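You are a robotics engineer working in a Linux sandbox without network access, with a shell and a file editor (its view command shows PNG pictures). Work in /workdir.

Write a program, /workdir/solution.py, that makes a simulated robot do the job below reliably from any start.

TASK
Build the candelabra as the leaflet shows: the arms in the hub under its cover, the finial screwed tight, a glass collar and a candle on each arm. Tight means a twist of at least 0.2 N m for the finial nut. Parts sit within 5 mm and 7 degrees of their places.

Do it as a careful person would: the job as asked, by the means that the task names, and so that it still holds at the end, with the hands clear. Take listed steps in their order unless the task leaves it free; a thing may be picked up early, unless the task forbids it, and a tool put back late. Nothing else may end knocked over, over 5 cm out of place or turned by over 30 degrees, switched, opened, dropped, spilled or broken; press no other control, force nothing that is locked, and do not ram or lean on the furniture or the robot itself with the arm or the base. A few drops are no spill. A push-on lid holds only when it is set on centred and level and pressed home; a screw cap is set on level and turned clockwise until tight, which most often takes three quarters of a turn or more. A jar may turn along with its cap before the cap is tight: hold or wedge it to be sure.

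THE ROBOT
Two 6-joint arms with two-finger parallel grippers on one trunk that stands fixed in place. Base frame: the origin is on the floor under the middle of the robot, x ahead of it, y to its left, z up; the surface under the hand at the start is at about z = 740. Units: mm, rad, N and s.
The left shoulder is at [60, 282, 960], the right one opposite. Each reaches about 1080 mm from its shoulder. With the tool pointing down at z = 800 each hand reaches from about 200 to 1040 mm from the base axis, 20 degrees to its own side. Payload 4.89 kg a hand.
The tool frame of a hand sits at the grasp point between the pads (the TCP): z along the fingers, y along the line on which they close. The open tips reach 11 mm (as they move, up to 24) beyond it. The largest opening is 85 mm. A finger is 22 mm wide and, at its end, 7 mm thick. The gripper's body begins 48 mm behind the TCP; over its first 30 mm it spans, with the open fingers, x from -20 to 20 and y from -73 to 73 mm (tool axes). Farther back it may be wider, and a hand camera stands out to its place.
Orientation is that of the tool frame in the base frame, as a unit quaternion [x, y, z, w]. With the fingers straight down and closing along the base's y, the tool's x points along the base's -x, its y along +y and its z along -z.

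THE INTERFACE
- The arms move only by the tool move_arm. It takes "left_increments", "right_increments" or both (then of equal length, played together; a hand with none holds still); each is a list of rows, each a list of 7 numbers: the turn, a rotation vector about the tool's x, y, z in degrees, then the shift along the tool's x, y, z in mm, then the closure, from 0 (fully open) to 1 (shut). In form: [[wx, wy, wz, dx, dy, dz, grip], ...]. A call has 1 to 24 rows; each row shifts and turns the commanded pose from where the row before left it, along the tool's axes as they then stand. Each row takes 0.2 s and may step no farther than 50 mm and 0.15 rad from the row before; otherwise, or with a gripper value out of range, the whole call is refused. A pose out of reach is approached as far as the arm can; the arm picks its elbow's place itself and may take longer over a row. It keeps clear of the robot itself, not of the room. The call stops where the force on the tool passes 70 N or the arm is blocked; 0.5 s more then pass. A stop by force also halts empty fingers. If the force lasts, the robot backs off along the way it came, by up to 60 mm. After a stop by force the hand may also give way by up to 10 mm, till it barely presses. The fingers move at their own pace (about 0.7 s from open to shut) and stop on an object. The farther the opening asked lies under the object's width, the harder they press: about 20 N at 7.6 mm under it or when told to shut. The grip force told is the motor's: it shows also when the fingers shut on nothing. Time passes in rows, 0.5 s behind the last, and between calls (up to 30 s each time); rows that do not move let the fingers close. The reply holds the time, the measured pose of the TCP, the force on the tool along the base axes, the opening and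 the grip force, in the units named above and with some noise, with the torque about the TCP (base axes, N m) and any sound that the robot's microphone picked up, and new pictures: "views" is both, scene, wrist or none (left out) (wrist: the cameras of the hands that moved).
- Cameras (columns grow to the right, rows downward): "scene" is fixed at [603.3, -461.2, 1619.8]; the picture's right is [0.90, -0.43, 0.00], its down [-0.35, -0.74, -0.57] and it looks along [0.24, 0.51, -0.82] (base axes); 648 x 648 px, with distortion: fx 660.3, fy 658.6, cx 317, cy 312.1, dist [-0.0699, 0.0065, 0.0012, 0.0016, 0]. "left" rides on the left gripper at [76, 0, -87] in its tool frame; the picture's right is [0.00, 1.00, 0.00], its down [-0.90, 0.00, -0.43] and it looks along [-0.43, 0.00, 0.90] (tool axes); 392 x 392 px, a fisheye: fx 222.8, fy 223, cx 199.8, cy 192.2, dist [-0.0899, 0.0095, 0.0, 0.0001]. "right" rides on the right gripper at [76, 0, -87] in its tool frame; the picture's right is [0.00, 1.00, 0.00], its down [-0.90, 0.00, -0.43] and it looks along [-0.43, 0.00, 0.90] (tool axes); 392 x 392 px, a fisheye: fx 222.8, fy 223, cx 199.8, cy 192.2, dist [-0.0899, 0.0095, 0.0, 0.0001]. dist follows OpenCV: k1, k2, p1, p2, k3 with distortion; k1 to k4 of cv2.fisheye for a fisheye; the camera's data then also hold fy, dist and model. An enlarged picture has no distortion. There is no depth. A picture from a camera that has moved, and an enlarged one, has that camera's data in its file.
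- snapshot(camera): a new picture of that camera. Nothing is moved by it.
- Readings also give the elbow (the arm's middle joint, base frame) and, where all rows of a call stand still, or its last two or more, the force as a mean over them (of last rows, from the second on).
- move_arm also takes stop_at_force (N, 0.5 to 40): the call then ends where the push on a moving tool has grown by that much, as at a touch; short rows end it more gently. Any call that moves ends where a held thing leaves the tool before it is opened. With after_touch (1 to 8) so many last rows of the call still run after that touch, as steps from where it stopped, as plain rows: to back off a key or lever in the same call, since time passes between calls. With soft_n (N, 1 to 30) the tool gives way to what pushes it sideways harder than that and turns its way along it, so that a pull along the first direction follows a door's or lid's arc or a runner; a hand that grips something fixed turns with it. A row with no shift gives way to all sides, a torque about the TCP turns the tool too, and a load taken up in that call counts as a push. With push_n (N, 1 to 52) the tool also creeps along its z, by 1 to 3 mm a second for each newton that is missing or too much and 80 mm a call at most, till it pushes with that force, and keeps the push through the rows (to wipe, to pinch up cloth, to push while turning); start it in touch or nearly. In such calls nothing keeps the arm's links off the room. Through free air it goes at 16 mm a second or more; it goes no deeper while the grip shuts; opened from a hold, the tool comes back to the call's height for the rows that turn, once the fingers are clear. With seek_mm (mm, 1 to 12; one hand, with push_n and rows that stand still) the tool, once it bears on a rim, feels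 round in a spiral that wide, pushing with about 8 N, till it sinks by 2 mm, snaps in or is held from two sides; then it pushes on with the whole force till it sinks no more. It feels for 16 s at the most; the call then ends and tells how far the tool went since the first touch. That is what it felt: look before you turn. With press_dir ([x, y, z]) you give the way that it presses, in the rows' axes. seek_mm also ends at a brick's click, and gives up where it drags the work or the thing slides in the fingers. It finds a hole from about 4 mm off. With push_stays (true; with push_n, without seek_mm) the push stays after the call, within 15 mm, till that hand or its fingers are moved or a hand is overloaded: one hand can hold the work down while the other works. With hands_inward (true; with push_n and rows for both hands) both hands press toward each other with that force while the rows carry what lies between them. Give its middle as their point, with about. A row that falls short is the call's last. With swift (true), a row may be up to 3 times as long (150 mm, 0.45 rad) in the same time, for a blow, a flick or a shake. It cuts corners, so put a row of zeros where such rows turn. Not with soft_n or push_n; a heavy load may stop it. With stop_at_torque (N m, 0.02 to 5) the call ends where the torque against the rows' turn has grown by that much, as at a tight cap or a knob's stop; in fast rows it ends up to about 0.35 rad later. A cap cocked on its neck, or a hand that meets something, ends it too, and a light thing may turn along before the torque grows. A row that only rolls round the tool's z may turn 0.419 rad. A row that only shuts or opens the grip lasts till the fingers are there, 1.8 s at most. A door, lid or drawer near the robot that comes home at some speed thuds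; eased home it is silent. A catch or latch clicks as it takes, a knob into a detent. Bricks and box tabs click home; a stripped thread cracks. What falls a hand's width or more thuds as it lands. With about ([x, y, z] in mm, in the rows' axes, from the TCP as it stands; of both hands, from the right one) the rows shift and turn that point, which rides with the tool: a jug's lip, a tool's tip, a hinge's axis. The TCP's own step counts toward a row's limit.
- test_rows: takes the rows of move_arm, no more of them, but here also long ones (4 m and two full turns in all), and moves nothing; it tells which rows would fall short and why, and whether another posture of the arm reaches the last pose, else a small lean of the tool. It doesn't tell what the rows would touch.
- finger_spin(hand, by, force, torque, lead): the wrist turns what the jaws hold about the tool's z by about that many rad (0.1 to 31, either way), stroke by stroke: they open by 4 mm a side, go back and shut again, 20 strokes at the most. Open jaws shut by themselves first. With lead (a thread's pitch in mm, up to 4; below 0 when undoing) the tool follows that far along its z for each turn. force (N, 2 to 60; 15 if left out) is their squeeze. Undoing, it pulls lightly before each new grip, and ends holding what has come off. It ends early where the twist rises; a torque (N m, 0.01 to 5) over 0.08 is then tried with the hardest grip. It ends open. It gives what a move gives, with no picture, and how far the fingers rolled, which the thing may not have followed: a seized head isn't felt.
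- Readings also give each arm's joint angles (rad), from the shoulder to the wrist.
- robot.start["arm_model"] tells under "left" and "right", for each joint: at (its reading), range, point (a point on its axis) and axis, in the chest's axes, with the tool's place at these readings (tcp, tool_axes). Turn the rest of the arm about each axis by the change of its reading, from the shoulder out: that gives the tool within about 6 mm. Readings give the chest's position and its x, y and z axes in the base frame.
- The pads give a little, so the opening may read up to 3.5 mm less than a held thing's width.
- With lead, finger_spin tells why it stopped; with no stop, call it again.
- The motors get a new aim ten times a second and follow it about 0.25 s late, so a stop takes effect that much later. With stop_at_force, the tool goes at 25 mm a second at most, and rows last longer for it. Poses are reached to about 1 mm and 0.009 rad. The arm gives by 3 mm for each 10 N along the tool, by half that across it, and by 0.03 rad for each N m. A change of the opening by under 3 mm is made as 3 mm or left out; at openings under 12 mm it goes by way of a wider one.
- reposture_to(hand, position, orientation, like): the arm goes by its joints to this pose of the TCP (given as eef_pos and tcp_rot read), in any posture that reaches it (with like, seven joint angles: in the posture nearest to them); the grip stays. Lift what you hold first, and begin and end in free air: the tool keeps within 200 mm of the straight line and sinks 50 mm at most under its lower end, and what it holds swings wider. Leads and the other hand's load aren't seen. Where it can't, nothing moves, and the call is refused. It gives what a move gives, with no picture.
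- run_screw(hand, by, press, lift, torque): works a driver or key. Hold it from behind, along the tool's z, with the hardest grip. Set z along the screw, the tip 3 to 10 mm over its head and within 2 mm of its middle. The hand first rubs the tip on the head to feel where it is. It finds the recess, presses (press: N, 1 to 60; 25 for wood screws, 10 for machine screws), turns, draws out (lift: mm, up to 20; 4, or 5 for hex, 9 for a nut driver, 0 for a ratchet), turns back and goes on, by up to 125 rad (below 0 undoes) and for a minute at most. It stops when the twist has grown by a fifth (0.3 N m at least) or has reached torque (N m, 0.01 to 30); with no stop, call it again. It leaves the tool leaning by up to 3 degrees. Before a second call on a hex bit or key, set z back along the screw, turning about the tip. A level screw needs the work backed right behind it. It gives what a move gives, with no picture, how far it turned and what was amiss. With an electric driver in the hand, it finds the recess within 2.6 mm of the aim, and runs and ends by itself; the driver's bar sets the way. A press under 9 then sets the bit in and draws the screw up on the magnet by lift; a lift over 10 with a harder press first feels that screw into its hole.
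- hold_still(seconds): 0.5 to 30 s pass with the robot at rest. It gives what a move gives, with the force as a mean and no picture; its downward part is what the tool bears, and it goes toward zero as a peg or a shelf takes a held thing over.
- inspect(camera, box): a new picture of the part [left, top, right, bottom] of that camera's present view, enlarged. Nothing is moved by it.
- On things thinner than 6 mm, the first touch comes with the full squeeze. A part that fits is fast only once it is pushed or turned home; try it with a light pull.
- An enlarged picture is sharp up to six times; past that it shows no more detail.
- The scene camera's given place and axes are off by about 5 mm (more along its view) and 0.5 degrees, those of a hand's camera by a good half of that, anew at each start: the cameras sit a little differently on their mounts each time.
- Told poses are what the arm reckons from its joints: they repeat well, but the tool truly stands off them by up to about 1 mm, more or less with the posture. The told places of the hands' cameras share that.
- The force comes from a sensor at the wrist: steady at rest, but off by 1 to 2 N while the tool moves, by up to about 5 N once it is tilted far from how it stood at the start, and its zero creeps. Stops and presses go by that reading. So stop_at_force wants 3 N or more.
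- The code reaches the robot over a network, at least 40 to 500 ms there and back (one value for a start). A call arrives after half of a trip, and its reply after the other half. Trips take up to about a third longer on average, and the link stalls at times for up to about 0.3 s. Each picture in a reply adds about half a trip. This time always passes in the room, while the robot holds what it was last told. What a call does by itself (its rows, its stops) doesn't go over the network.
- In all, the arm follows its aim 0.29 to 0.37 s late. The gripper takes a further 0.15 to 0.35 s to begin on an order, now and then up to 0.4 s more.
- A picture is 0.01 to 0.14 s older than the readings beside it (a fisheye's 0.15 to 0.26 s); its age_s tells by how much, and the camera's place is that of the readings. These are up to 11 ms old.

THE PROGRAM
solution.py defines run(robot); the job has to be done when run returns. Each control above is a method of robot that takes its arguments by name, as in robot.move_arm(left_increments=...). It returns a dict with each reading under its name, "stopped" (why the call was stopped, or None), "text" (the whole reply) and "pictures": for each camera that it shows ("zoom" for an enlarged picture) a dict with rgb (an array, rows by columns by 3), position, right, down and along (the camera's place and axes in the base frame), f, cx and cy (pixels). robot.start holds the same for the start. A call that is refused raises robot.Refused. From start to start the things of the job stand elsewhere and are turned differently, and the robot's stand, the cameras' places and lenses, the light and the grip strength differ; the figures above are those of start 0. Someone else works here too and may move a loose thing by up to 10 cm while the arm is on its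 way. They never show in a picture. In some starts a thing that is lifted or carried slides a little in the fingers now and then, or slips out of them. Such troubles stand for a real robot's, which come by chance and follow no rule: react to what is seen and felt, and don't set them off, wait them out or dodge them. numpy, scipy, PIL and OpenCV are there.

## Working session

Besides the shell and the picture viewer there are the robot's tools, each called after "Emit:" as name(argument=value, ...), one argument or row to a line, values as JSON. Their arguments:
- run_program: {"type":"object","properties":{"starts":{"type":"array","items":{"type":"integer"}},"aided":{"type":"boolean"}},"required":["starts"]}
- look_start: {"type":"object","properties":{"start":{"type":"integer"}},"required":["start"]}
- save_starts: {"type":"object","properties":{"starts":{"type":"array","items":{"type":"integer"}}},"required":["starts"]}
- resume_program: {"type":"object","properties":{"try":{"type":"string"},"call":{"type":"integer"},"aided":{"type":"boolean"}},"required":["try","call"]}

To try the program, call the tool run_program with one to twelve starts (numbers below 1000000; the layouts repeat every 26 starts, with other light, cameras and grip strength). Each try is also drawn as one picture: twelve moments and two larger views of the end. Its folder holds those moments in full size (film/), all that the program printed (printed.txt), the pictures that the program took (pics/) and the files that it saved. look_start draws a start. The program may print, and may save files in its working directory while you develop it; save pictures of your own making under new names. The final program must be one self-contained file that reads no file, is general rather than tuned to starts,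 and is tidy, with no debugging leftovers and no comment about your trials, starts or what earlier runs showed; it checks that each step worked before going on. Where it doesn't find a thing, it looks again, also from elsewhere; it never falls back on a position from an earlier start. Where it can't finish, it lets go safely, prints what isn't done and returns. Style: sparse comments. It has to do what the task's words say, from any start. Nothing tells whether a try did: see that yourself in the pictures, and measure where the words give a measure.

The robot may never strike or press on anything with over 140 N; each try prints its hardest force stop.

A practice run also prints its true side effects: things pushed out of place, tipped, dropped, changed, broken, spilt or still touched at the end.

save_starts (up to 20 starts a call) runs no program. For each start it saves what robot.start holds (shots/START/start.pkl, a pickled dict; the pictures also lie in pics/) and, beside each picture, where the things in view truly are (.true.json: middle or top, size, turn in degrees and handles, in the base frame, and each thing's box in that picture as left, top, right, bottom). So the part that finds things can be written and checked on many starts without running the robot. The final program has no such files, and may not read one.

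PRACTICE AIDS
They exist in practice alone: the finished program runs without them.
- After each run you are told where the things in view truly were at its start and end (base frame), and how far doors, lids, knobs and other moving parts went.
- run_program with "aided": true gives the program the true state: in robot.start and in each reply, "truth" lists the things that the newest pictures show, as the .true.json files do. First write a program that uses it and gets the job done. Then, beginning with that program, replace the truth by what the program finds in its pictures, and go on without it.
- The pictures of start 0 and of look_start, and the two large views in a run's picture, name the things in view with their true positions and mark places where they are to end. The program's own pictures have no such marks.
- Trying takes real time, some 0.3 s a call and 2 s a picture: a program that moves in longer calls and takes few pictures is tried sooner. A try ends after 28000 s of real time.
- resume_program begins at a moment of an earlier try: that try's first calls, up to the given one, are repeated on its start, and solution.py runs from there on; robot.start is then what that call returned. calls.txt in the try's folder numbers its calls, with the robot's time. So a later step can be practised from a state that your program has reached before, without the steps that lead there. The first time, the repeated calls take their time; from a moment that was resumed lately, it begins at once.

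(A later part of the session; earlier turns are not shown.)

```bash
cd /workdir/dev; cat f_rig.py g_look.py
```

```text
# ---------------------------------------------------------------- moving and looking

class Trouble(Exception):
    """Something went otherwise than planned; the step is taken up again from a new look."""


class Hand:
    def __init__(self, name, start):
        self.name, self.chain = name, Chain(name, start)
        self.lens = {key: start['pictures'][name][key] for key in ('f', 'fy', 'cx', 'cy', 'dist')}
        self.mount, self.closure, self.stalls = MOUNT, 0.0, 0
        self.load = self.grasp = self.other = None
        self.home = pose(DOWN, (560, self.chain.side * 470, 1080))
        self.read(start)

    def read(self, reply):
        if self.name + '_eef_pos' in reply:
            get = lambda key: np.array(reply[f'{self.name}_{key}'], float)
            self.T = pose(Rotation.from_quat(get('tcp_rot')).as_matrix(), get('eef_pos'))
            self.opening, self.force, self.torque = float(get('opening')), get('wrist_force'), get('ft_torque')
            if self.load:
                self.load.T = self.T @ inv(self.grasp.tool)

    @property
    def joints(self):
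        return self.chain.inverse(self.T)[0]

    def body(self, T=None, opening=None):
        T, opening = (self.T, self.opening) if T is None else (T, opening)
        balls = self.chain.balls(self.chain.inverse(T)[0])
        return [Thing(gripper(round(opening)), T)] + [Thing(Ball(), pose(p=p)) for p in balls]

    def strain(self, tools, margin=0.05):
        """How awkward the tool poses are: infinite out of reach."""
        slack = self.chain.inverse(tools)[1]
        return np.where(slack < margin, np.inf, 3 * np.maximum(1 - slack, 0) ** 2 + (angle(tools[..., :3, 2], -EZ) / 40) ** 2)


def least_gaps(P, wanted, things):
    gaps = P[..., 2] - TABLE
    low, high = P.min((0, 1)), P.max((0, 1))
    for thing in things:
        middle, reach = thing.middle, thing.shape.reach + np.max(wanted) + 25
        if norm(np.clip(middle, low, high) - middle) < reach:
            near = np.sum((P - middle) ** 2, -1) < reach ** 2
            if near.any():
                gaps[near] = np.minimum(gaps[near], thing.distance(P[near]))
    return np.minimum((gaps - wanted).min(1), 25)


def room(hand, tools, opening, things):
    """The gap that the arm keeps to the table and the things at each of the tool poses."""
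    claw, (q, slack) = gripper(round(opening)), hand.chain.inverse(tools)
    gaps = np.minimum(least_gaps(apply(tools, claw.skin), claw.room, things), least_gaps(hand.chain.balls(q), Ball.reach + 5, things))
    return np.where(slack < 0, -99, gaps)


def back(T, distance):
    return moved(T, -np.asarray(distance, float)[..., None] * T[..., :3, 2])


def above(T, distance):
    return moved(T, np.asarray(distance, float)[..., None] * EZ)


class Rig:
    """The two hands among the things on the table."""

    def __init__(self, robot):
        self.robot, self.things = robot, []
        self.hands = left, right = [Hand(name, robot.start) for name in HANDS]
        left.other, right.other = right, left

    def call(self, control, **arguments):
        try:
            reply = getattr(self.robot, control)(**arguments)
        except self.robot.Refused as refusal:
            raise Trouble(f'{control} was refused: {refusal}')
        self.trace(control, arguments, reply)  #D
        for hand in self.hands:
            hand.read(reply)
            if hand.load and hand.opening < max(hand.grasp.width - 9, 3):
                thing, hand.load, thing.lost = hand.load, None, True
                raise Trouble(f'the {thing.name} slipped out of the fingers')
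        return reply

    def rest(self, seconds=0.5):
        self.call('hold_still', seconds=seconds)

    def follow(self, hand, path, **options):
        """Takes the tool through the poses, and tells why it stopped if it did."""
        for first in range(0, len(path), 24):
            poses = np.concatenate([hand.T[None], path[first:first + 24]])
            poses = np.concatenate([poses[:1], line(*poses[:2], 48, 0.145), poses[2:]])
            steps = inv(poses[:-1]) @ poses[1:]
            turns = np.degrees(Rotation.from_matrix(steps[:, :3, :3]).as_rotvec())
            rows = np.c_[turns, steps[:, :3, 3], np.full(len(steps), hand.closure)].tolist()
            for part in (rows[:-24], rows[-24:]):
                stopped = part and self.call('move_arm', **{hand.name + '_increments': part}, **options)['stopped']
                if stopped:
                    return stopped
        return None

    def glide(self, hand, T, step=25.0):
        self.go(hand, line(hand.T, T, step, 0.1))

    def go(self, hand, path):
        stopped = self.follow(hand, path)
        if stopped or norm(hand.T[:3, 3] - path[-1, :3, 3]) > 8:
            self.rest(1.0)
            if stopped or norm(hand.T[:3, 3] - path[-1, :3, 3]) > 8:
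                hand.stalls += 1
                raise Trouble(f'the {hand.name} arm did not get there: {stopped}')

    def feel(self, hand, T, force, step):
        """Goes straight toward the pose, and tells whether something stopped it."""
        return bool(self.follow(hand, line(hand.T, T, step, 0.05), stop_at_force=force))

    def grip(self, hand, opening):
        hand.closure = float(np.clip(1 - opening / 85, 0, 1))
        if abs(hand.opening - opening) > 2:
            self.call('move_arm', **{hand.name + '_increments': [[0, 0, 0, 0, 0, 0, hand.closure]]})

    def obstacles(self, hand):
        return [thing for thing in self.things if thing is not hand.load and not thing.lost] + hand.other.body()

    def clearance(self, hand, tools, things):
        gaps = room(hand, tools, hand.opening, things)
        if hand.load:
            gaps = np.minimum(gaps, least_gaps(apply(tools @ inv(hand.grasp.tool), hand.load.shape.skin), 0, things))
        return gaps

    def detours(self, hand, goal, wary):
        """The stops of ways to the goal: none, then over ever greater heights, then to all sides."""
        ends, low = (hand.T, goal), min(hand.T[2, 3], goal[2, 3])
        if not hand.stalls:
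            yield []
        for inward, height in itertools.product((0, 70, 160), np.arange(max(low + 30, 890) + 50 * hand.stalls, 1180, 40)):
            yield [moved(above(T, max(height - T[2, 3], 0)), inward * unit((hand.chain.base - T[:3, 3]) * [1, 1, 0])) for T in ends]
        for shifts in () if wary else np.random.default_rng(hand.stalls).normal((-30, 0, 70), 90, (60, 2, 3)):
            yield [moved(T, shift) for T, shift in zip(ends, shifts)]

    def route(self, hand, goal):
        """Tool poses of a clear way to the goal, if it can be over the height of all loose things; or None."""
        things, ends, skin = self.obstacles(hand), np.array([hand.T, goal]), gripper(round(hand.opening)).skin[::5]
        if hand.load:
            skin = np.r_[skin, apply(inv(hand.grasp.tool), hand.load.shape.skin[::5])]
        gaps, lows = np.maximum(self.clearance(hand, ends, things) - 1, -2), apply(ends, skin)[..., 2].min(1)
        for wary in (True, False):
            for stops in self.detours(hand, goal, wary):
                q, slack = hand.chain.inverse(np.array([hand.T, *stops, goal]))
                if slack[1:].min() < 0:
                    continue
                tools = hand.chain.tour(q, 0.3)
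                away = tools[:, None, :3, 3] - ends[:, :3, 3]
                floor = np.minimum((lows - 12 + 0.7 * norm(away[..., :2])).min(1), TALLEST)
                if wary and (apply(tools, skin)[..., 2].min(1) < floor).any():
                    continue
                if (self.clearance(hand, tools, things) >= np.minimum((gaps + 0.12 * wary * norm(away)).min(1), 15)).all():
                    return hand.chain.tour(q, 0.45 if hand.load and hand.load.name == 'foot' else 0.75 if hand.load else 1.0)
        return None

    def travel(self, hand, goal):
        if norm(goal[:3, 3] - hand.T[:3, 3]) < 1 and norm(turn_between(hand.T, goal)) < 0.01:
            return
        path = self.route(hand, goal)
        if path is None and (goal is hand.home or not hand.other.load):
            if (aside := self.route(hand.other, hand.other.home)) is not None:
                self.go(hand.other, aside)
                path = self.route(hand, goal)
        if path is None:
            raise Trouble(f'there is no clear way for the {hand.name} arm')
        self.go(hand, path)

    def park(self, hand):
        if norm(hand.T[:3, 3] - hand.home[:3, 3]) > 10:
            self.travel(hand, hand.home)

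    def picture(self, hand, P, size):
        """An enlarged picture, about so many mm wide, of the point."""
        lens, q = hand.lens, apply(inv(hand.T @ hand.mount), P)
        off = np.radians(angle(q, EZ))
        off *= np.polyval([*lens['dist'][::-1], 1], off ** 2)
        centre = [lens['cx'], lens['cy']] + off * unit(q[:2]) * [lens['f'], lens['fy']]
        half = np.clip(lens['f'] * np.arctan(size / 2 / norm(q)), 33, 150)
        centre = np.clip(centre, half, 392 - half)
        reply = self.call('inspect', camera=hand.name, box=np.r_[centre - half, centre + half].tolist())
        view = View(reply['pictures']['zoom'], hand.T @ hand.mount).behind(hand.body()[:1] + hand.other.body())
        self.keep(view, hand)  #D
        return view

    def calibrate(self, hand):
        """Finds how the camera sits on the hand from the look of its own open pads."""
        pads = pad_shape(hand.opening)
        views = [self.picture(hand, apply(hand.T, (0, y, -8)), 60).changed(camera=MOUNT, screens=[]) for y in (45, -45)]
        fits = [fit(pads, pose(p=shift * MOUNT[:3, 2]), views, (3, 2, 1.3, 0.8, 0.5, 0.35, 0.25, 0.25), rounds=3) for shift in (0, 6, -6)]
        hand.mount = inv(max(fits, key=lambda T: support(pads, T, views, 0.3))) @ MOUNT

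    def aim(self, hand, P, size, taken=(), hiding=(), slants=(0, 20, 35, 50), side=None, avoid=()):
        """Brings the camera to where it sees the point well, from the given side or another than those of the eyes taken."""
        distances = (215, 270) if size < 220 else (300, 360)
        looks = lattice(around(20), slants, [-60, -30, 0, 30, 60, 90, -90, 180], distances)
        R = rot(EZ, looks[:, 0]) @ rot(EY, -looks[:, 1]) @ rot(EZ, looks[:, 2]) @ rot(EY, 8) @ DOWN
        sights = rot(EZ, looks[:, 0]) @ rot(EY, -looks[:, 1]) @ -EZ
        eyes = P - looks[:, 3:] * sights
        tools = pose(R, eyes - R @ hand.mount[:3, 3])
        q = hand.chain.inverse(tools)[0]
        cost = 0.4 * hand.strain(tools) + norm(q - hand.joints) / 90 + looks[:, 3] / 150
        if side is not None:
            cost += (angle(side, -sights) / 12) ** 2
        elif taken:
            cost += sum((np.maximum(65 - angle(eye - P, -sights), 0) / 17) ** 2 for eye in taken)
        else:
            cost += ((looks[:, 1] - 25) / 20) ** 2
        things, blocked = self.obstacles(hand) + list(avoid), []
        probes = P + 0.2 * size * np.r_[np.eye(3), -np.eye(3)[:2], [[0, 0, 0]]]
        queue = [(cost[k], k, False) for k in np.argsort(cost)[:400] if np.isfinite(cost[k])]
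        self.grip(hand, 85)
        while queue and len(blocked) < 5:
            total, k, weighed = heapq.heappop(queue)
            if not weighed:
                hidden = [t.shape.covers(apply(inv(t.T), eyes[k]), apply(inv(t.T), probes)) for t in hiding]
                heapq.heappush(queue, (total + 8 * np.mean(np.any(hidden, 0)), k, True))
            elif all(norm(q[k] - q[j]) > 45 for j in blocked) and self.clearance(hand, tools[k, None], things)[0] >= 20:
                if (path := self.route(hand, tools[k])) is not None:
                    self.go(hand, path)
                    self.rest()
                    return True
                blocked.append(k)
        return False

    def look_around(self, hand, P, size, count, taken=(), hiding=(), **wishes):
        views = []
        if not hand.other.load:
            self.park(hand.other)
        while len(views) < count and self.aim(hand, P, size, [view.eye for view in [*taken, *views]], hiding, **wishes):
            views.append(self.picture(hand, P, size))
        return views


# ---------------------------------------------------------------- keeping track of the parts

PLAIN = {'collar': 0.4, 'cover': 0.38, 'bead': 0.36, 'hub': 0.3, 'candle': 0.38, 'arm': 0.3, 'finial': 0.3}
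SURE = {'foot': 0.2, 'collar': 0.35, 'cover': 0.25, 'bead': 0.33, 'hub': 0.25, 'candle': 0.24, 'arm': 0.22, 'finial': 0.24}


class Scout(Rig):
    def __init__(self, robot):
        super().__init__(robot)
        self.kit, self.table, self.built = make_kit(), None, []

    def others(self, *excepted):
        return [thing for thing in self.things if not thing.lost and thing not in excepted]

    def free_hand(self, P):
        return min(self.hands, key=lambda hand: norm(P - hand.chain.base) + 1e4 * bool(hand.load))

    def survey(self, shift=0.0):
        views = []
        for hand, stations in zip(self.hands, ((620, 420, 220), (-460, -270, -90, 60))):
            self.grip(hand, 85)
            for y in stations:
                tool = pose(rot(EY, -14) @ DOWN, (770 - shift, y + shift, 1075))
                self.travel(hand, tool)
                self.rest()
                if hand.mount is MOUNT:
                    self.calibrate(hand)
                views += [self.picture(hand, (x, y + shift, BOARD), 375) for x in (690, 900)]
            self.park(hand)
        return views

    def take_stock(self):
        self.things, views = [], self.survey()
        self.table = table_corners(views)
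        for names in STOCK:
            missing = self.find(names, views)
            for shift in (60, -35):
                if missing:
                    missing = self.find(missing, self.survey(shift))
            if missing:
                raise Trouble(f'the {missing[0]} was not found')

    def find(self, names, views, around=None, doubt=False):
        """Adds things of these names that the views show, doubtful ones after a close look. Returns the names left."""
        low, high = self.table + [(-5, 20), (0, -20)]
        if names == ['leaflet']:
            low, high = (1030, -150), (1140, 400)
        elif around is not None:
            low, high = np.maximum(low, around[:2] - 150), np.minimum(high, around[:2] + 150)
        views = without(views, self.others(), self.table, names == ['finial'])
        names, pool, barred = list(names), [], []
        while names and len(barred) < 5:
            known = self.others()
            for name in dict.fromkeys(names):
                if name == 'arm' or name not in [thing.name for thing in pool]:
                    tries = 3 if name in STANDING else 10
                    pool += candidates(self.kit[name], views, known, low, high, holders(name, known), tries, barred)
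            pool = [thing for thing in pool if not thing.intrudes(known, 6)]
            if not pool:
                break
            for thing in pool:
                housed = thing.name == 'candle' and any(norm(T[:3, 3] - thing.T[:3, 3]) < 8 for T in holders('candle', known))
                thing.score = rate(thing, views) * (1.7 if housed else 1)
            best = max(pool, key=lambda thing: thing.score)
            pool.remove(best)
            self.note('found', best.name, best.middle, best.score)  #D
            if not doubt and best.score >= PLAIN.get(best.name, 0.12) or self.examine(best):
                self.things.append(best)
                names.remove(best.name)
                views = without(views, [best])
            else:
                barred.append(best)
            pool = [t for t in pool if t.name in names and t.score > 0.15 and norm(t.middle - best.middle) > 25]
        return names

    def sharpen(self, thing, views):
        """Fits the thing closely to the views, past the things that hide some of it."""
        views = [view.behind(thing.near(self.others(thing), 40)) for view in views]
        thing.T = fit(thing.shape, thing.T, views, FINE, standing() if thing.name == 'foot' else ())
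        if angle(thing.T[:3, 2], EZ) < 3 and thing.name != 'arm':
            thing.T = fit(thing.shape, thing.T, views, FINE[2:], standing()[:2])
        return rate(thing, views, 0.45)

    def examine(self, thing):
        """Looks closely at the place of a loose thing. Updates its pose, or tells that it is not there."""
        P, shape, known = thing.middle, thing.shape, self.others(thing)
        hand, views = self.free_hand(P), []
        seeds = [thing.T] + [T for T in holders(thing.name, known) if norm(T[:2, 3] - P[:2]) < 60]
        for count, enough in ((2, 1.3), (1, 0.9)):
            views += self.look_around(hand, P, 2 * shape.reach + 60, count, views, thing.near(known, 150))
            clean = without(views, [t for t in thing.near(known, 100) if t.name not in BOARDS])
            pool = candidates(shape, clean, known, P[:2] - 45, P[:2] + 45, seeds, 6, enough=1.5 * SURE[thing.name])
            bare = without(views, thing.near(known, 100), self.table, fixtures=True)
            pool = [t for t in pool if norm(t.middle - P) < 70 and not t.intrudes(known, 6) and rate(t, bare) > 0.05]
            pool = sorted(pool, key=lambda t: -rate(t, clean))[:3]
            if pool and thing.name == 'bead':
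                pool = [self.find_bore(hand, pool[0], views, thing.near(known, 150))]
            best = max(pool, key=lambda t: self.sharpen_as(t, thing, views), default=None)
            self.note('examined', thing.name, [(t.middle, angle(t.T[:3, 2], EZ), t.score) for t in pool])  #D
            if best and best.score > enough * SURE[thing.name] * shape.likelihood(best.T):
                thing.T, thing.score = best.T, best.score
                self.compare(thing)  #D
                return True
            if not best or best.score < 0.5 * SURE[thing.name]:
                break
        return False

    def find_bore(self, hand, bead, views, near):
        """The bead turned to where its bore is. Takes more views till one looks into the bore."""
        for _ in range(4):
            seen = [view.behind(near) for view in views]
            best = max(bores(bead, seen), key=lambda trial: mouth(trial, seen)[0], default=bead)
            plain, slant = mouth(best, seen)
            self.note('bore', angle(best.T[:3, 2], EZ), plain, slant)  #D
            if plain > 0.4 and slant < 40:
                break
            side = best.T[:3, 2] * np.sign(best.T[2, 2]) if plain > 0.4 else None
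            views += self.look_around(hand, bead.middle, 110, 1, views, near, slants=(0, 20, 35, 50, 62, 72), side=side)
        return best

    def examine_on(self, thing, place):
        """Looks whether the thing is at its place or on the way down to it, and updates its pose."""
        hand, shape, goal = self.free_hand(place.point), thing.shape, place.goals[0]
        thing.lost = True
        views = self.look_around(hand, apply(goal, shape.middle), 2 * shape.reach + 70, 2, (), self.built)
        pool = [Thing(shape, above(goal, height)) for height in np.arange(0, min(place.depth, 40) + 4, 4)]
        best = max(pool, key=lambda trial: self.sharpen(trial, views))
        self.note('examined on', thing.name, best.T[:3, 3] - place.point, angle(best.T[:3, 2], EZ), best.score)  #D
        if best.score > SURE[thing.name]:
            thing.T, thing.lost = best.T, False
        return not thing.lost

    def sharpen_as(self, trial, thing, views):
        was, thing.lost = thing.lost, True
        score = self.sharpen(trial, views)
        thing.lost = was
        return score

    def recover(self, thing):
        """Finds a thing that is not where it was: nearby first, then anywhere on the table."""
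        self.things.remove(thing)
        P = np.r_[np.clip(thing.middle[:2], *self.table), BOARD]
        if self.find([thing.name], self.look_around(self.free_hand(P), P, 340, 3), P, doubt=True):
            if all(self.find([thing.name], self.survey(shift), doubt=True) for shift in (0, 60)):
                thing.lost = True
                self.things.append(thing)
                raise Trouble(f'the {thing.name} was not found again')
        return self.things[-1]

    def aligned(self, view, anchors, screens):
        """The view with its camera shifted so that the anchors are where they are known to be, or None."""
        group, seen = Group(anchors), view.behind(screens)
        D = nudged(group, pose(), seen, 0.01)
        score = support(group, D, [seen], 0.45)
        self.note('aligned', [a.name for a in anchors], D[:3, 3], score)  #D
        return view.changed(camera=inv(D) @ view.camera) if score > 0.2 and norm(apply(D, group.middle) - group.middle) < 2.5 else None

    def riders(self, seat):
        return [seat] + [rider for thing in self.built if thing.seat is seat for rider in self.riders(thing)]

    def track(self, anchors, views, follow=True):
        """Tells whether the first anchor is about where it was; to follow it updates its pose, and those that it bears."""
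        group, seat = Group(anchors), anchors[0]
        turns = {'foot': 0.02, 'hub': (0.1, 0.1, 4), 'arm': (0.1, 0.1, 2) if len(views) < 2 else (0.6, 0.6, 2)}[seat.name]
        ties = leash(group, pose(), (3, 3, 50), turns) + [tie_point(seat.T[:3, 3], EZ, seat.T[:3, 3], 0.2)]
        D = fit(group, pose(), views, (3,) + FINE, ties)
        score = support(group, D, views, 0.45)
        self.note('tracked', seat.name, follow, apply(D, group.middle) - group.middle, np.degrees(turn_between(pose(), D)), score)  #D
        if score > 0.17 and follow:
            for thing in self.riders(seat):
                thing.T = D @ thing.T
        return score > 0.17

    def load_view(self, hand, thing):
        return self.picture(hand, thing.middle, 2 * thing.shape.reach + 30).behind(thing.near(self.others(thing), 40))

    def settle_load(self, hand, T, views):
        shape, turns = hand.load.shape, (0.4, 5, 0.4) if hand.grasp.width < 15 else (1.5, 5, 1.5)
        T = fit(shape, T, views, (3,) + FINE, leash(shape, T, 2, turns, hand.T[:3, :3]))
        return support(shape, T, views, 0.45), T

    def check_load(self, hand, view):
        """Tells from one view whether the part sits in the fingers as it did, and if so makes its pose more exact."""
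        thing, shape = hand.load, hand.load.shape
        T = nudged(shape, thing.T, view)
        score, shift = support(shape, T, [view], 0.45), norm(T[:3, 3] - thing.T[:3, 3])
        firm = shift < 2.2 and score > max(0.8 * SURE[thing.name], 0.8 * self.settle_load(hand, thing.T, [view])[0])
        self.note('load', thing.name, firm, score, self.settle_load(hand, thing.T, [view])[0], (T[:3, 3] - thing.T[:3, 3]) @ hand.T[:3, :3])  #D
        if firm:
            self.regrasp(hand, T)
        return firm

    def measure_load(self, hand, views):
        """Finds from two views how the part sits in the fingers, where it may have slid."""
        thing, shape, axes = hand.load, hand.load.shape, hand.T[:3, :3]
        score, T = self.settle_load(hand, thing.T, views)
        if score < 1.6 * SURE[thing.name]:
            slides = [moved(turned(thing.T, turn * axes[:, 1], apply(hand.T, (0, 0, 10))), axes @ [x, 0, z])
                      for turn in (0, 0.1, -0.1, 0.22, -0.22, 0.4, -0.4, 0.6, -0.6) for x in (0, 5, -5) for z in (0, 5, 11, -5)]
            slides.sort(key=lambda slid: -support(shape, slid, views, 2.0))
            best = max((self.settle_load(hand, slid, views) for slid in slides[:5]), key=lambda pair: pair[0])
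            if best[0] > 1.2 * score:
                score, T = best
        self.note('measured', thing.name, score, (apply(T, shape.middle) - thing.middle) @ axes, np.degrees(turn_between(thing.T, T)) @ axes)  #D
        if score < 0.7 * SURE[thing.name]:
            raise Trouble(f'the {thing.name} is not seen in the fingers')
        self.regrasp(hand, T)
        self.compare(thing)  #D

    def regrasp(self, hand, T):
        hand.load.T, hand.grasp = T, hand.grasp._replace(tool=inv(T) @ hand.T)

    def locate_work(self, hand):
        """Finds the candelabra as far as it is built, where it was or nearby."""
        foot, arms = self.built[0], [thing for thing in self.built if thing.name == 'arm']
        for wide in (False, True):
            if wide:
                views = self.look_around(hand, foot.middle, 380, 3)
                P, loose = foot.middle[:2], self.others(*self.built)
                pool = candidates(foot.shape, without(views, loose, self.table), loose, P - 150, P + 150, tries=4)
                if not pool:
                    break
                shift = (max(pool, key=lambda t: rate(t, views)).middle - foot.middle) * [1, 1, 0]
                turns = [turned(pose(p=shift), np.radians(a) * EZ, foot.middle + shift) for a in around(4 if self.built[2:] else 360)]
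                self.shift_work(max(turns, key=lambda D: support(Group(self.built[2:] or self.built), D, views, 2.0)))
            group = Group(self.built)
            views = self.look_around(hand, foot.middle + 25 * EZ, 250 if arms else 200, 2)
            views = [view.behind(foot.near(self.others(*self.built), 60)) for view in views]
            ties = leash(group, pose(), (9, 9, 1), (0.02, 0.02, 5))
            D = fit(group, pose(), views, (4, 3) + FINE, ties)
            self.note('work', apply(D, foot.middle), np.degrees(turn_between(pose(), D)), support(group, D, views, 0.45))  #D
            if support(group, D, views, 0.45) > 0.2:
                self.shift_work(D)
                for arm in arms:
                    self.track([arm], [view.behind(thing for thing in self.built if thing is not arm) for view in views])
                    self.compare(arm)  #D
                return
        raise Trouble('the candelabra was not found')

    def shift_work(self, D):
        for thing in self.built:
            thing.T = D @ thing.T
```

```bash
cd /workdir/dev; cat h_plan.py; sed -n 1,200p i_job.py
```

```text
# ---------------------------------------------------------------- planning grasps

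APPROACH = np.array([0, 10, 22, 36, 52, 75.0])
HOVER, PASSING = 70.0, 14.0
SPINS = pose(rot(EZ, around(15)))


class Place(collections.namedtuple('Place', 'name seat offset depth spins')):
    """Where a part belongs: on which thing, and how deep it slides on."""

    @property
    def goals(self):
        return self.seat.T @ self.offset @ self.spins

    @property
    def point(self):
        return apply(self.seat.T, self.offset[:3, 3])

    def lifted(self, goal, height):
        """The part's pose so high over a goal, which is given in the frame of the seat."""
        return self.seat.T @ goal @ pose(p=np.multiply.outer(height, EZ))

    def height(self, thing):
        return (thing.T[:3, 3] - self.point) @ self.seat.T[:3, 2]

    def holds(self, thing):
        off = thing.T[:3, 3] - self.point
        return norm(off[:2]) < 3 and off[2] < (10 if self.name == 'finial' else 2.5) and angle(thing.T[:3, 2], EZ) < 6


def widest(width, clear, margins):
    return next((min(width + margin, 85) for margin in margins if clear(min(width + margin, 85))), None)


class Planner:
    """Finds how a part can get to its place: at once, by way of the table, or from hand to hand."""

    def __init__(self, scout, thing, place, gap=1.5):
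        self.scout, self.thing, self.place, self.gap = scout, thing, place, gap
        self.things, self.grasps, self.known = scout.others(thing), grasps(thing.shape), {}

    def once(self, key, work):
            self.known[key] = work()

    def leaving(self, hand, tool, width, things, margins):
        """The opening at which the fingers can come to the pose and close there, or None."""
        if room(hand, tool[None], width + 4, things)[0] < self.gap:
            return None
        return widest(width, lambda opening: room(hand, back(tool, APPROACH), opening, things).min() >= self.gap, margins)

    def settings(self, hand, grasp, goals, rise):
        """The goals at which the hand can set the part on from above and let go, each with that opening and its cost."""
        tools, margin = goals @ grasp.tool, 0.05 + 0.12 * self.gap
        cost = (hand.strain(tools, margin) + hand.strain(above(tools, rise), margin)) / 2
        cost += norm(hand.chain.inverse(tools)[0] - hand.joints) / 300
        for k in np.argsort(cost)[:np.isfinite(cost).sum()]:
            opening = self.leaving(hand, tools[k], grasp.width, self.things, (18, 10))
            if opening and room(hand, above(tools[k], np.linspace(0, rise, 7)), grasp.width, self.things).min() >= self.gap:
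                if self.thing.shape.distance(apply(back(grasp.tool, APPROACH), gripper(round(opening)).skin)).min() > 1:
                    yield goals[k], opening, cost[k]

    def direct(self, hand, grasp):
        if self.thing.name == 'arm' and grasp.width > 20:
            return None
        if angle(grasp.tool[:3, 2], -EZ) > (8 if self.thing.name == 'finial' else 65):
            return None
        return self.once((hand.name, grasp.kind), lambda: next(self.settings(hand, grasp, self.place.goals, self.place.depth + HOVER), None))

    def spots(self):
        """Free places on the bare table, the nearest to the middle and to the part first."""
        P = lattice(np.arange(self.scout.table[0, 0] + 55, 900, 25), np.arange(-300, 500, 25), [TABLE + 6])
        gaps = np.min([thing.distance(P + h * EZ) - 25 * (thing.name not in BOARDS) for thing in self.things for h in (0, 100)], 0)
        cost = norm(P - self.thing.middle) / 200 + np.maximum(90 - gaps, 0) / 25 + np.max([norm(P - h.chain.base) for h in self.scout.hands], 0) / 80
        return [p - 6 * EZ for p in P[np.argsort(cost)][gaps[np.argsort(cost)] > self.thing.shape.reach + 5][:10]]

    def by_table(self, hand, grasp):
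        if self.thing.name == 'arm' or angle(grasp.tool[:3, 2], -EZ) > 62:
            return None

        def work():
            for k, spot in enumerate(self.once('spots', self.spots)):
                setting = next(self.settings(hand, grasp, moved(SPINS, spot), 25), None)
                if setting and self.once(('from', k), lambda: self.pick(pose(p=spot), [self.direct])):
                    return setting
        return self.once(('table', hand.name, grasp.kind), work)

    def apart(self, first, second):
        """The gap between two hands while a part goes from the first grasp to the second."""
        gaps = []
        for still, moving in ((first, second), (second, first)):
            claw = gripper(round(moving.width + PASSING))
            skin = apply(inv(still.tool) @ back(moving.tool, APPROACH[:5:2]), claw.skin)
            near = np.abs(skin - claw.middle).max(-1) < 115
            gaps.append(np.min(gripper(round(still.width)).distance(skin[near]) - np.tile(claw.room, (3, 1))[near], initial=25))
        return min(gaps)

    def by_hands(self, giver, grasp, way=None):
        """Where the giver holds the part out, the other hand's grasp on it, and how awkward that is."""
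        taker, way = giver.other, way or self.direct
        _, jaws, axes = np.transpose([g.tool[:3, :3] for g in self.grasps], (2, 0, 1))
        spread, alike = angle(axes, grasp.tool[:3, 2]), np.abs(jaws @ grasp.tool[:3, 1])
        cost = np.array([g.cost for g in self.grasps]) + np.abs(spread - 110) / 40 + angle(axes, -EZ) / 40 + 0.4 * alike
        options = (k for k in np.argsort(cost) if spread[k] > 60 and way(taker, self.grasps[k]))
        gaps = {k: self.apart(grasp, self.grasps[k]) for k in itertools.islice(options, 18)}
        awkward = {k: cost[k] + max(6 - gap, 0) for k, gap in gaps.items() if gap > 0.6 + self.gap}
        for k in sorted(awkward, key=awkward.get)[:3]:
            meeting = self.meeting(giver, grasp, self.grasps[k])
            if meeting is not None:
                return meeting, self.grasps[k], awkward[k]
        return None

    def meeting(self, giver, grasp, second):
        taker, a = giver.other, lattice(around(30), [0, 25, 45, 65, 85], around(30))
        R = rot(EZ, a[:, 0]) @ rot(EY, -a[:, 1]) @ DOWN @ rot(EZ, a[:, 2]) @ grasp.tool[:3, :3].T
        P = lattice([720, 820], [-80, 40, 160, 280], [880, 960, 1040])
        poses = pose(R[:, None], P - (R @ self.thing.shape.middle)[:, None]).reshape(-1, 4, 4)
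        cost = giver.strain(poses @ grasp.tool) + taker.strain(poses @ second.tool) + poses[:, 2, 3] / 150
        for k in np.argsort(cost)[:min(np.isfinite(cost).sum(), 60)]:
            gives, takes = back(poses[k] @ grasp.tool, [0, 75]), back(poses[k] @ second.tool, [0, 75, 120])
            limbs = giver.body(gives[0], grasp.width)[1:]
            if room(giver, gives, 85, self.things).min() >= 24 and room(taker, takes, 85, self.things + limbs).min() >= 24:
                return poses[k]
        return None

    def by_both(self, giver, grasp):
        return self.by_hands(giver, grasp, self.by_table)

    def pick(self, T, ways, avoided=(), lean=50):
        """The handiest grasp on the part at T from which one of the ways leads on: hand, grasp and opening."""
        tools, own = T @ np.array([g.tool for g in self.grasps]), np.array([g.cost for g in self.grasps])
        for tool in avoided:
            own = own + 3 * (angle(tools[:, :3, 1], tool[:3, 1]) + angle(tools[:, :3, 2], tool[:3, 2]) < 40)
        hands = self.scout.hands
        cost = np.array([hand.strain(tools, 0.15) + hand.strain(back(tools, APPROACH[-1])) + own +
                         norm(T[:3, 3] - hand.chain.base) / 250 for hand in hands])
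        cost[:, angle(tools[:, :3, 2], -EZ) > lean] = np.inf
        order = np.argsort(cost, None)[:np.isfinite(cost).sum()]
        things = self.things + [Thing(self.thing.shape, T)]
        for way in ways:
            alone, found = way in (self.direct, self.by_table), []
            for h, k in zip(*np.unravel_index(order, cost.shape)):
                hand, grasp = hands[h], self.grasps[k]
                if found and cost[h, k] > min(found)[0] + 2 * (not alone) or len(found) > 30:
                    break
                setting = way(hand, grasp) if alone else (None, None, 0)
                if not setting or found and alone and cost[h, k] + setting[2] > min(found)[0]:
                    continue
                gap = room(hand, tools[k, None], grasp.width + 4, self.things)[0]
                opening = gap >= self.gap and widest(
                    grasp.width, lambda w: room(hand, back(tools[k], APPROACH), w, things).min() >= self.gap, (26, 18, 11))
                if opening and room(hand, above(tools[k], [15, 35]), grasp.width, self.things).min() > 0:
                    tight = max(4 - gap, 0) / 2 + (min(grasp.width + 26, 85) - opening) / 10
                    found.append((cost[h, k] + setting[2] + tight, h, k, opening))
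            found.sort()
            if not alone:
                passings = ((option, way(hands[option[1]], self.grasps[option[2]])) for option in found)
                passings = itertools.islice((pair for pair in passings if pair[1]), 6)
                found = [option for option, passing in sorted(passings, key=lambda pair: pair[0][0] + pair[1][2])]
            if found:
                _, h, k, opening = found[0]
                return hands[h], self.grasps[k], opening
        return None


# ---------------------------------------------------------------- building

ORDER = ['foot', 'bead', 'hub'] + ['arm'] * 3 + ['cover', 'finial'] + ['collar'] * 3 + ['candle'] * 3
STACK = dict(zip(('bead', 'hub', 'cover', 'finial'), np.cumsum([SEAT, BEAD_HEIGHT, HUB_HEIGHT, COVER_HEIGHT])))
THREAD, PITCH, TIGHT, ENOUGH = 8.0, 1.25, 0.32, 0.25
LEAD = PITCH / 2 / np.pi
SAG, LONG = 2.0, ('arm', 'candle')


class Mover(Scout):
    """Takes parts up, passes them on and sets them down."""

    @property
    def carrier(self):
        return next((hand for hand in self.hands if hand.load), None)

    def withdraw(self, hand):
        """Draws the hand out from among the things: upward with a load, else along its fingers."""
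        if not hand.load and hand.closure > 0.99:
            self.grip(hand, hand.opening + 12)
        things = self.obstacles(hand)
        path = (above if hand.load else back)(hand.T, np.arange(0, 160, 5.0))
        path = path[:max(1, np.argmax(np.r_[hand.chain.inverse(path)[1] < 0, True]))]
        clear = np.argmax(np.r_[self.clearance(hand, path, things)[:-1] > 16, True])
        if clear:
            self.feel(hand, path[clear], 22, 5)

    def close_on(self, hand, thing, grasp):
        tool = thing.T @ grasp.tool
        self.glide(hand, back(tool, 22))
        if self.feel(hand, tool, 6, 3) and norm(hand.T[:3, 3] - tool[:3, 3]) > 2:
            raise Trouble(f'the fingers met something on the way to the {thing.name}')
        self.grip(hand, 0)
        self.note('gripped', thing.name, hand.opening, hand.force, self.last[hand.name + '_grip_force'])  #D
        if not -5 < hand.opening - grasp.width < 3:
            raise Trouble(f'the fingers did not close well on the {thing.name}')
        hand.load, hand.grasp = thing, grasp._replace(tool=inv(thing.T) @ hand.T, kind='held')

    def take(self, thing, hand, grasp, opening):
        self.note('take', thing.name, hand.name, grasp[1:], opening, angle((thing.T @ grasp.tool)[:3, 2], -EZ), angle(grasp.tool[:3, 2], -EZ))  #D
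        self.tried.append(thing.T @ grasp.tool)
        self.park(hand.other)
        self.grip(hand, opening)
        self.travel(hand, back(thing.T @ grasp.tool, APPROACH[-1]))
        self.rest()
        view = self.picture(hand, thing.middle, 2 * thing.shape.reach + 40).behind(thing.near(self.others(thing), 40))
        T = fit(thing.shape, thing.T, [view], FINE, leash(thing.shape, thing.T, (1.5, 1.5, 0.4), 1.0))
        self.note('recheck', apply(T, thing.shape.middle) - thing.middle, support(thing.shape, T, [view], 0.45))  #D
        if support(thing.shape, T, [view], 0.45) < 0.6 * SURE[thing.name]:
            raise Trouble(f'the {thing.name} is not where it was')
        thing.T, self.attitude = T, T[:3, :3]
        self.close_on(hand, thing, grasp)
        self.withdraw(hand)
        if self.clearance(hand, hand.T[None], self.obstacles(hand))[0] < 3:
            raise Trouble(f'the {thing.name} does not come free')
        return hand

    def let_go(self, hand, opening):
        hand.load = None
        self.grip(hand, opening)
        self.glide(hand, back(hand.T, APPROACH[-1]))

    def put_down(self, hand, goal, opening):
        self.note('put down', hand.load.name, goal[:3, 3])  #D
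        self.travel(hand, above(goal @ hand.grasp.tool, 25))
        if not self.feel(hand, above(goal @ hand.grasp.tool, 4), 4, 4):
            self.feel(hand, above(goal @ hand.grasp.tool, -5), 3, 0.8)
        self.note('down', hand.load.T[:3, 3], hand.force)  #D
        hand.load.T = moved(goal, (hand.load.T[:3, 3] - goal[:3, 3]) * [1, 1, 0])
        self.let_go(hand, opening)

    def lay_aside(self, hand):
        """Puts the held part on a free place of the table, if it can in the way that it lay before."""
        shape, planner = hand.load.shape, Planner(self, hand.load, None, 0.0)
        for R, spot in itertools.product([self.attitude, *rot(EX, [0, 90, -90]), hand.load.T[:3, :3]], planner.spots()):
            goals = moved(SPINS @ pose(R, -R @ shape.middle), spot)
            goals = above(goals, TABLE - apply(goals[0], shape.skin)[:, 2].min())
            if setting := next(planner.settings(hand, hand.grasp, goals, 25), None):
                return self.put_down(hand, *setting[:2])

    def hand_over(self, giver, meeting, grasp):
        taker, thing = giver.other, giver.load
        self.note('hand over', giver.name, meeting[:3, 3], grasp[1:])  #D
        self.travel(giver, meeting @ giver.grasp.tool)
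        self.grip(taker, grasp.width + PASSING)
        self.travel(taker, back(thing.T @ grasp.tool, APPROACH[-1]))
        self.rest()
        views = [self.load_view(hand, thing) for hand in (giver, taker)]
        self.measure_load(giver, views)
        self.regrasp(giver, nudged(thing.shape, thing.T, views[1]))
        if self.clearance(taker, back(thing.T @ grasp.tool, APPROACH), giver.body(giver.T, giver.grasp.width)).min() < -1:
            raise Trouble(f'the {thing.name} has slid in the fingers')
        self.close_on(taker, thing, grasp)
        self.let_go(giver, giver.grasp.width + PASSING)
        self.park(giver)
        return taker

    def clear_off(self):
        """Sets down what is held, and takes the hands away."""
        for hand in self.hands:
            with contextlib.suppress(Trouble):
                if hand.load:
                    self.lay_aside(hand)
            with contextlib.suppress(Trouble):
                if hand.load:
                    self.feel(hand, above(hand.T, TABLE - hand.load.skin[:, 2].min()), 4, 4)
                    self.let_go(hand, hand.opening + 15)
                self.withdraw(hand)
                self.park(hand)


class Builder(Mover):
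    """Goes through the leaflet's steps."""

    def build(self):
        self.persist(self.take_stock)
        self.built.append(next(thing for thing in self.things if thing.name == 'foot'))
        self.persist(self.bring_foot)
        self.checkpoint()  #D
        self.assemble()

    def assemble(self):
        for _ in range(3):
            while self.missing():
                self.persist(self.add_part)
                self.checkpoint()  #D
            self.persist(self.review)
            if not self.missing():
                return
        raise Trouble('parts do not stay in their places')

    def made(self, name):
        return [thing for thing in self.built if thing.name == name]

    def missing(self):
        return [name for k, name in enumerate(ORDER) if ORDER[:k].count(name) >= len(self.made(name))]

    def persist(self, step):
        self.tried = []
        for hand in self.hands:
            hand.stalls = 0
        for attempt in range(10):
            try:
                for hand in self.hands if attempt else ():
                    self.withdraw(hand)
                if self.carrier and attempt % 3 == 2:
                    self.lay_aside(self.carrier)
                return step()
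            except Trouble as trouble:
                print(f'Trying again, as {trouble}.')
                self.note('TROUBLE', str(trouble))  #D
                self.halt(trouble)  #D
                last = trouble
        raise last

    def bring_foot(self):
        """Stands the foot where both hands can work around it."""
        foot, hand = self.built[0], self.carrier
        if not hand:
            self.locate_work(self.free_hand(foot.middle))
        P = lattice(np.arange(self.table[0, 0] + 85, 800, 10), np.arange(-200, 400, 10), [TABLE + 4])
        gaps = np.min([thing.distance(P) for thing in self.others(foot)], 0)
        parts = np.min([norm((P - t.middle)[:, :2]) - t.shape.reach for t in self.others(foot) if t.name in ORDER], 0)
        cost = np.max([norm((P - h.chain.base)[:, :2]) for h in self.hands], 0) / 30 + \
            (np.maximum(190 - parts, 0) / 30) ** 2 + np.maximum(80 - gaps, 0)
        place = Place('foot', Thing(foot.shape, pose(p=P[np.argmin(cost)] - 4 * EZ)), pose(), 0, SPINS)
        if not hand:
            planner = Planner(self, foot, place)
            if not (plan := planner.pick(foot.T, [planner.direct], self.tried)):
                return
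            hand = self.take(foot, *plan)
        if not (setting := Planner(self, foot, place, -1).direct(hand, hand.grasp)):
            self.lay_aside(hand)
            raise Trouble('the foot cannot be set down there')
        self.put_down(hand, *setting[:2])
        self.locate_work(hand)

    def places(self, name):
        """The free places for such a part, the farthest from the hand that is likely to bring it first."""
        if name in STACK:
            return [Place(name, self.built[0], pose(p=STACK[name] * EZ), ROD_TOP - STACK[name], SPINS)]
        if name == 'arm':
            sockets = pose(rot(EZ, around(120))) @ pose(p=(SOCKET_RADIUS, 0, HUB_TOP))
            places = [Place(name, self.made('hub')[0], socket, PEG, pose()[None]) for socket in sockets]
        else:
            height = PAN if name == 'collar' else CUP_FLOOR
            places = [Place(name, arm, pose(p=(CUP, 0, height)), CUP_RIM - height, SPINS) for arm in self.made('arm')]
        places = [place for place in places if all(norm(place.point - thing.T[:3, 3]) > 15 for thing in self.made(name))]
        return sorted(places, key=lambda place: -norm(place.point - self.hands[1].chain.base))

    def add_part(self):
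        name, count = self.missing()[0], len(self.built)
        for _ in range(4):
            if hand := self.carrier or self.fetch(name):
                self.deliver(hand)
            if len(self.built) > count:
                if name == 'finial':
                    self.tighten()
```

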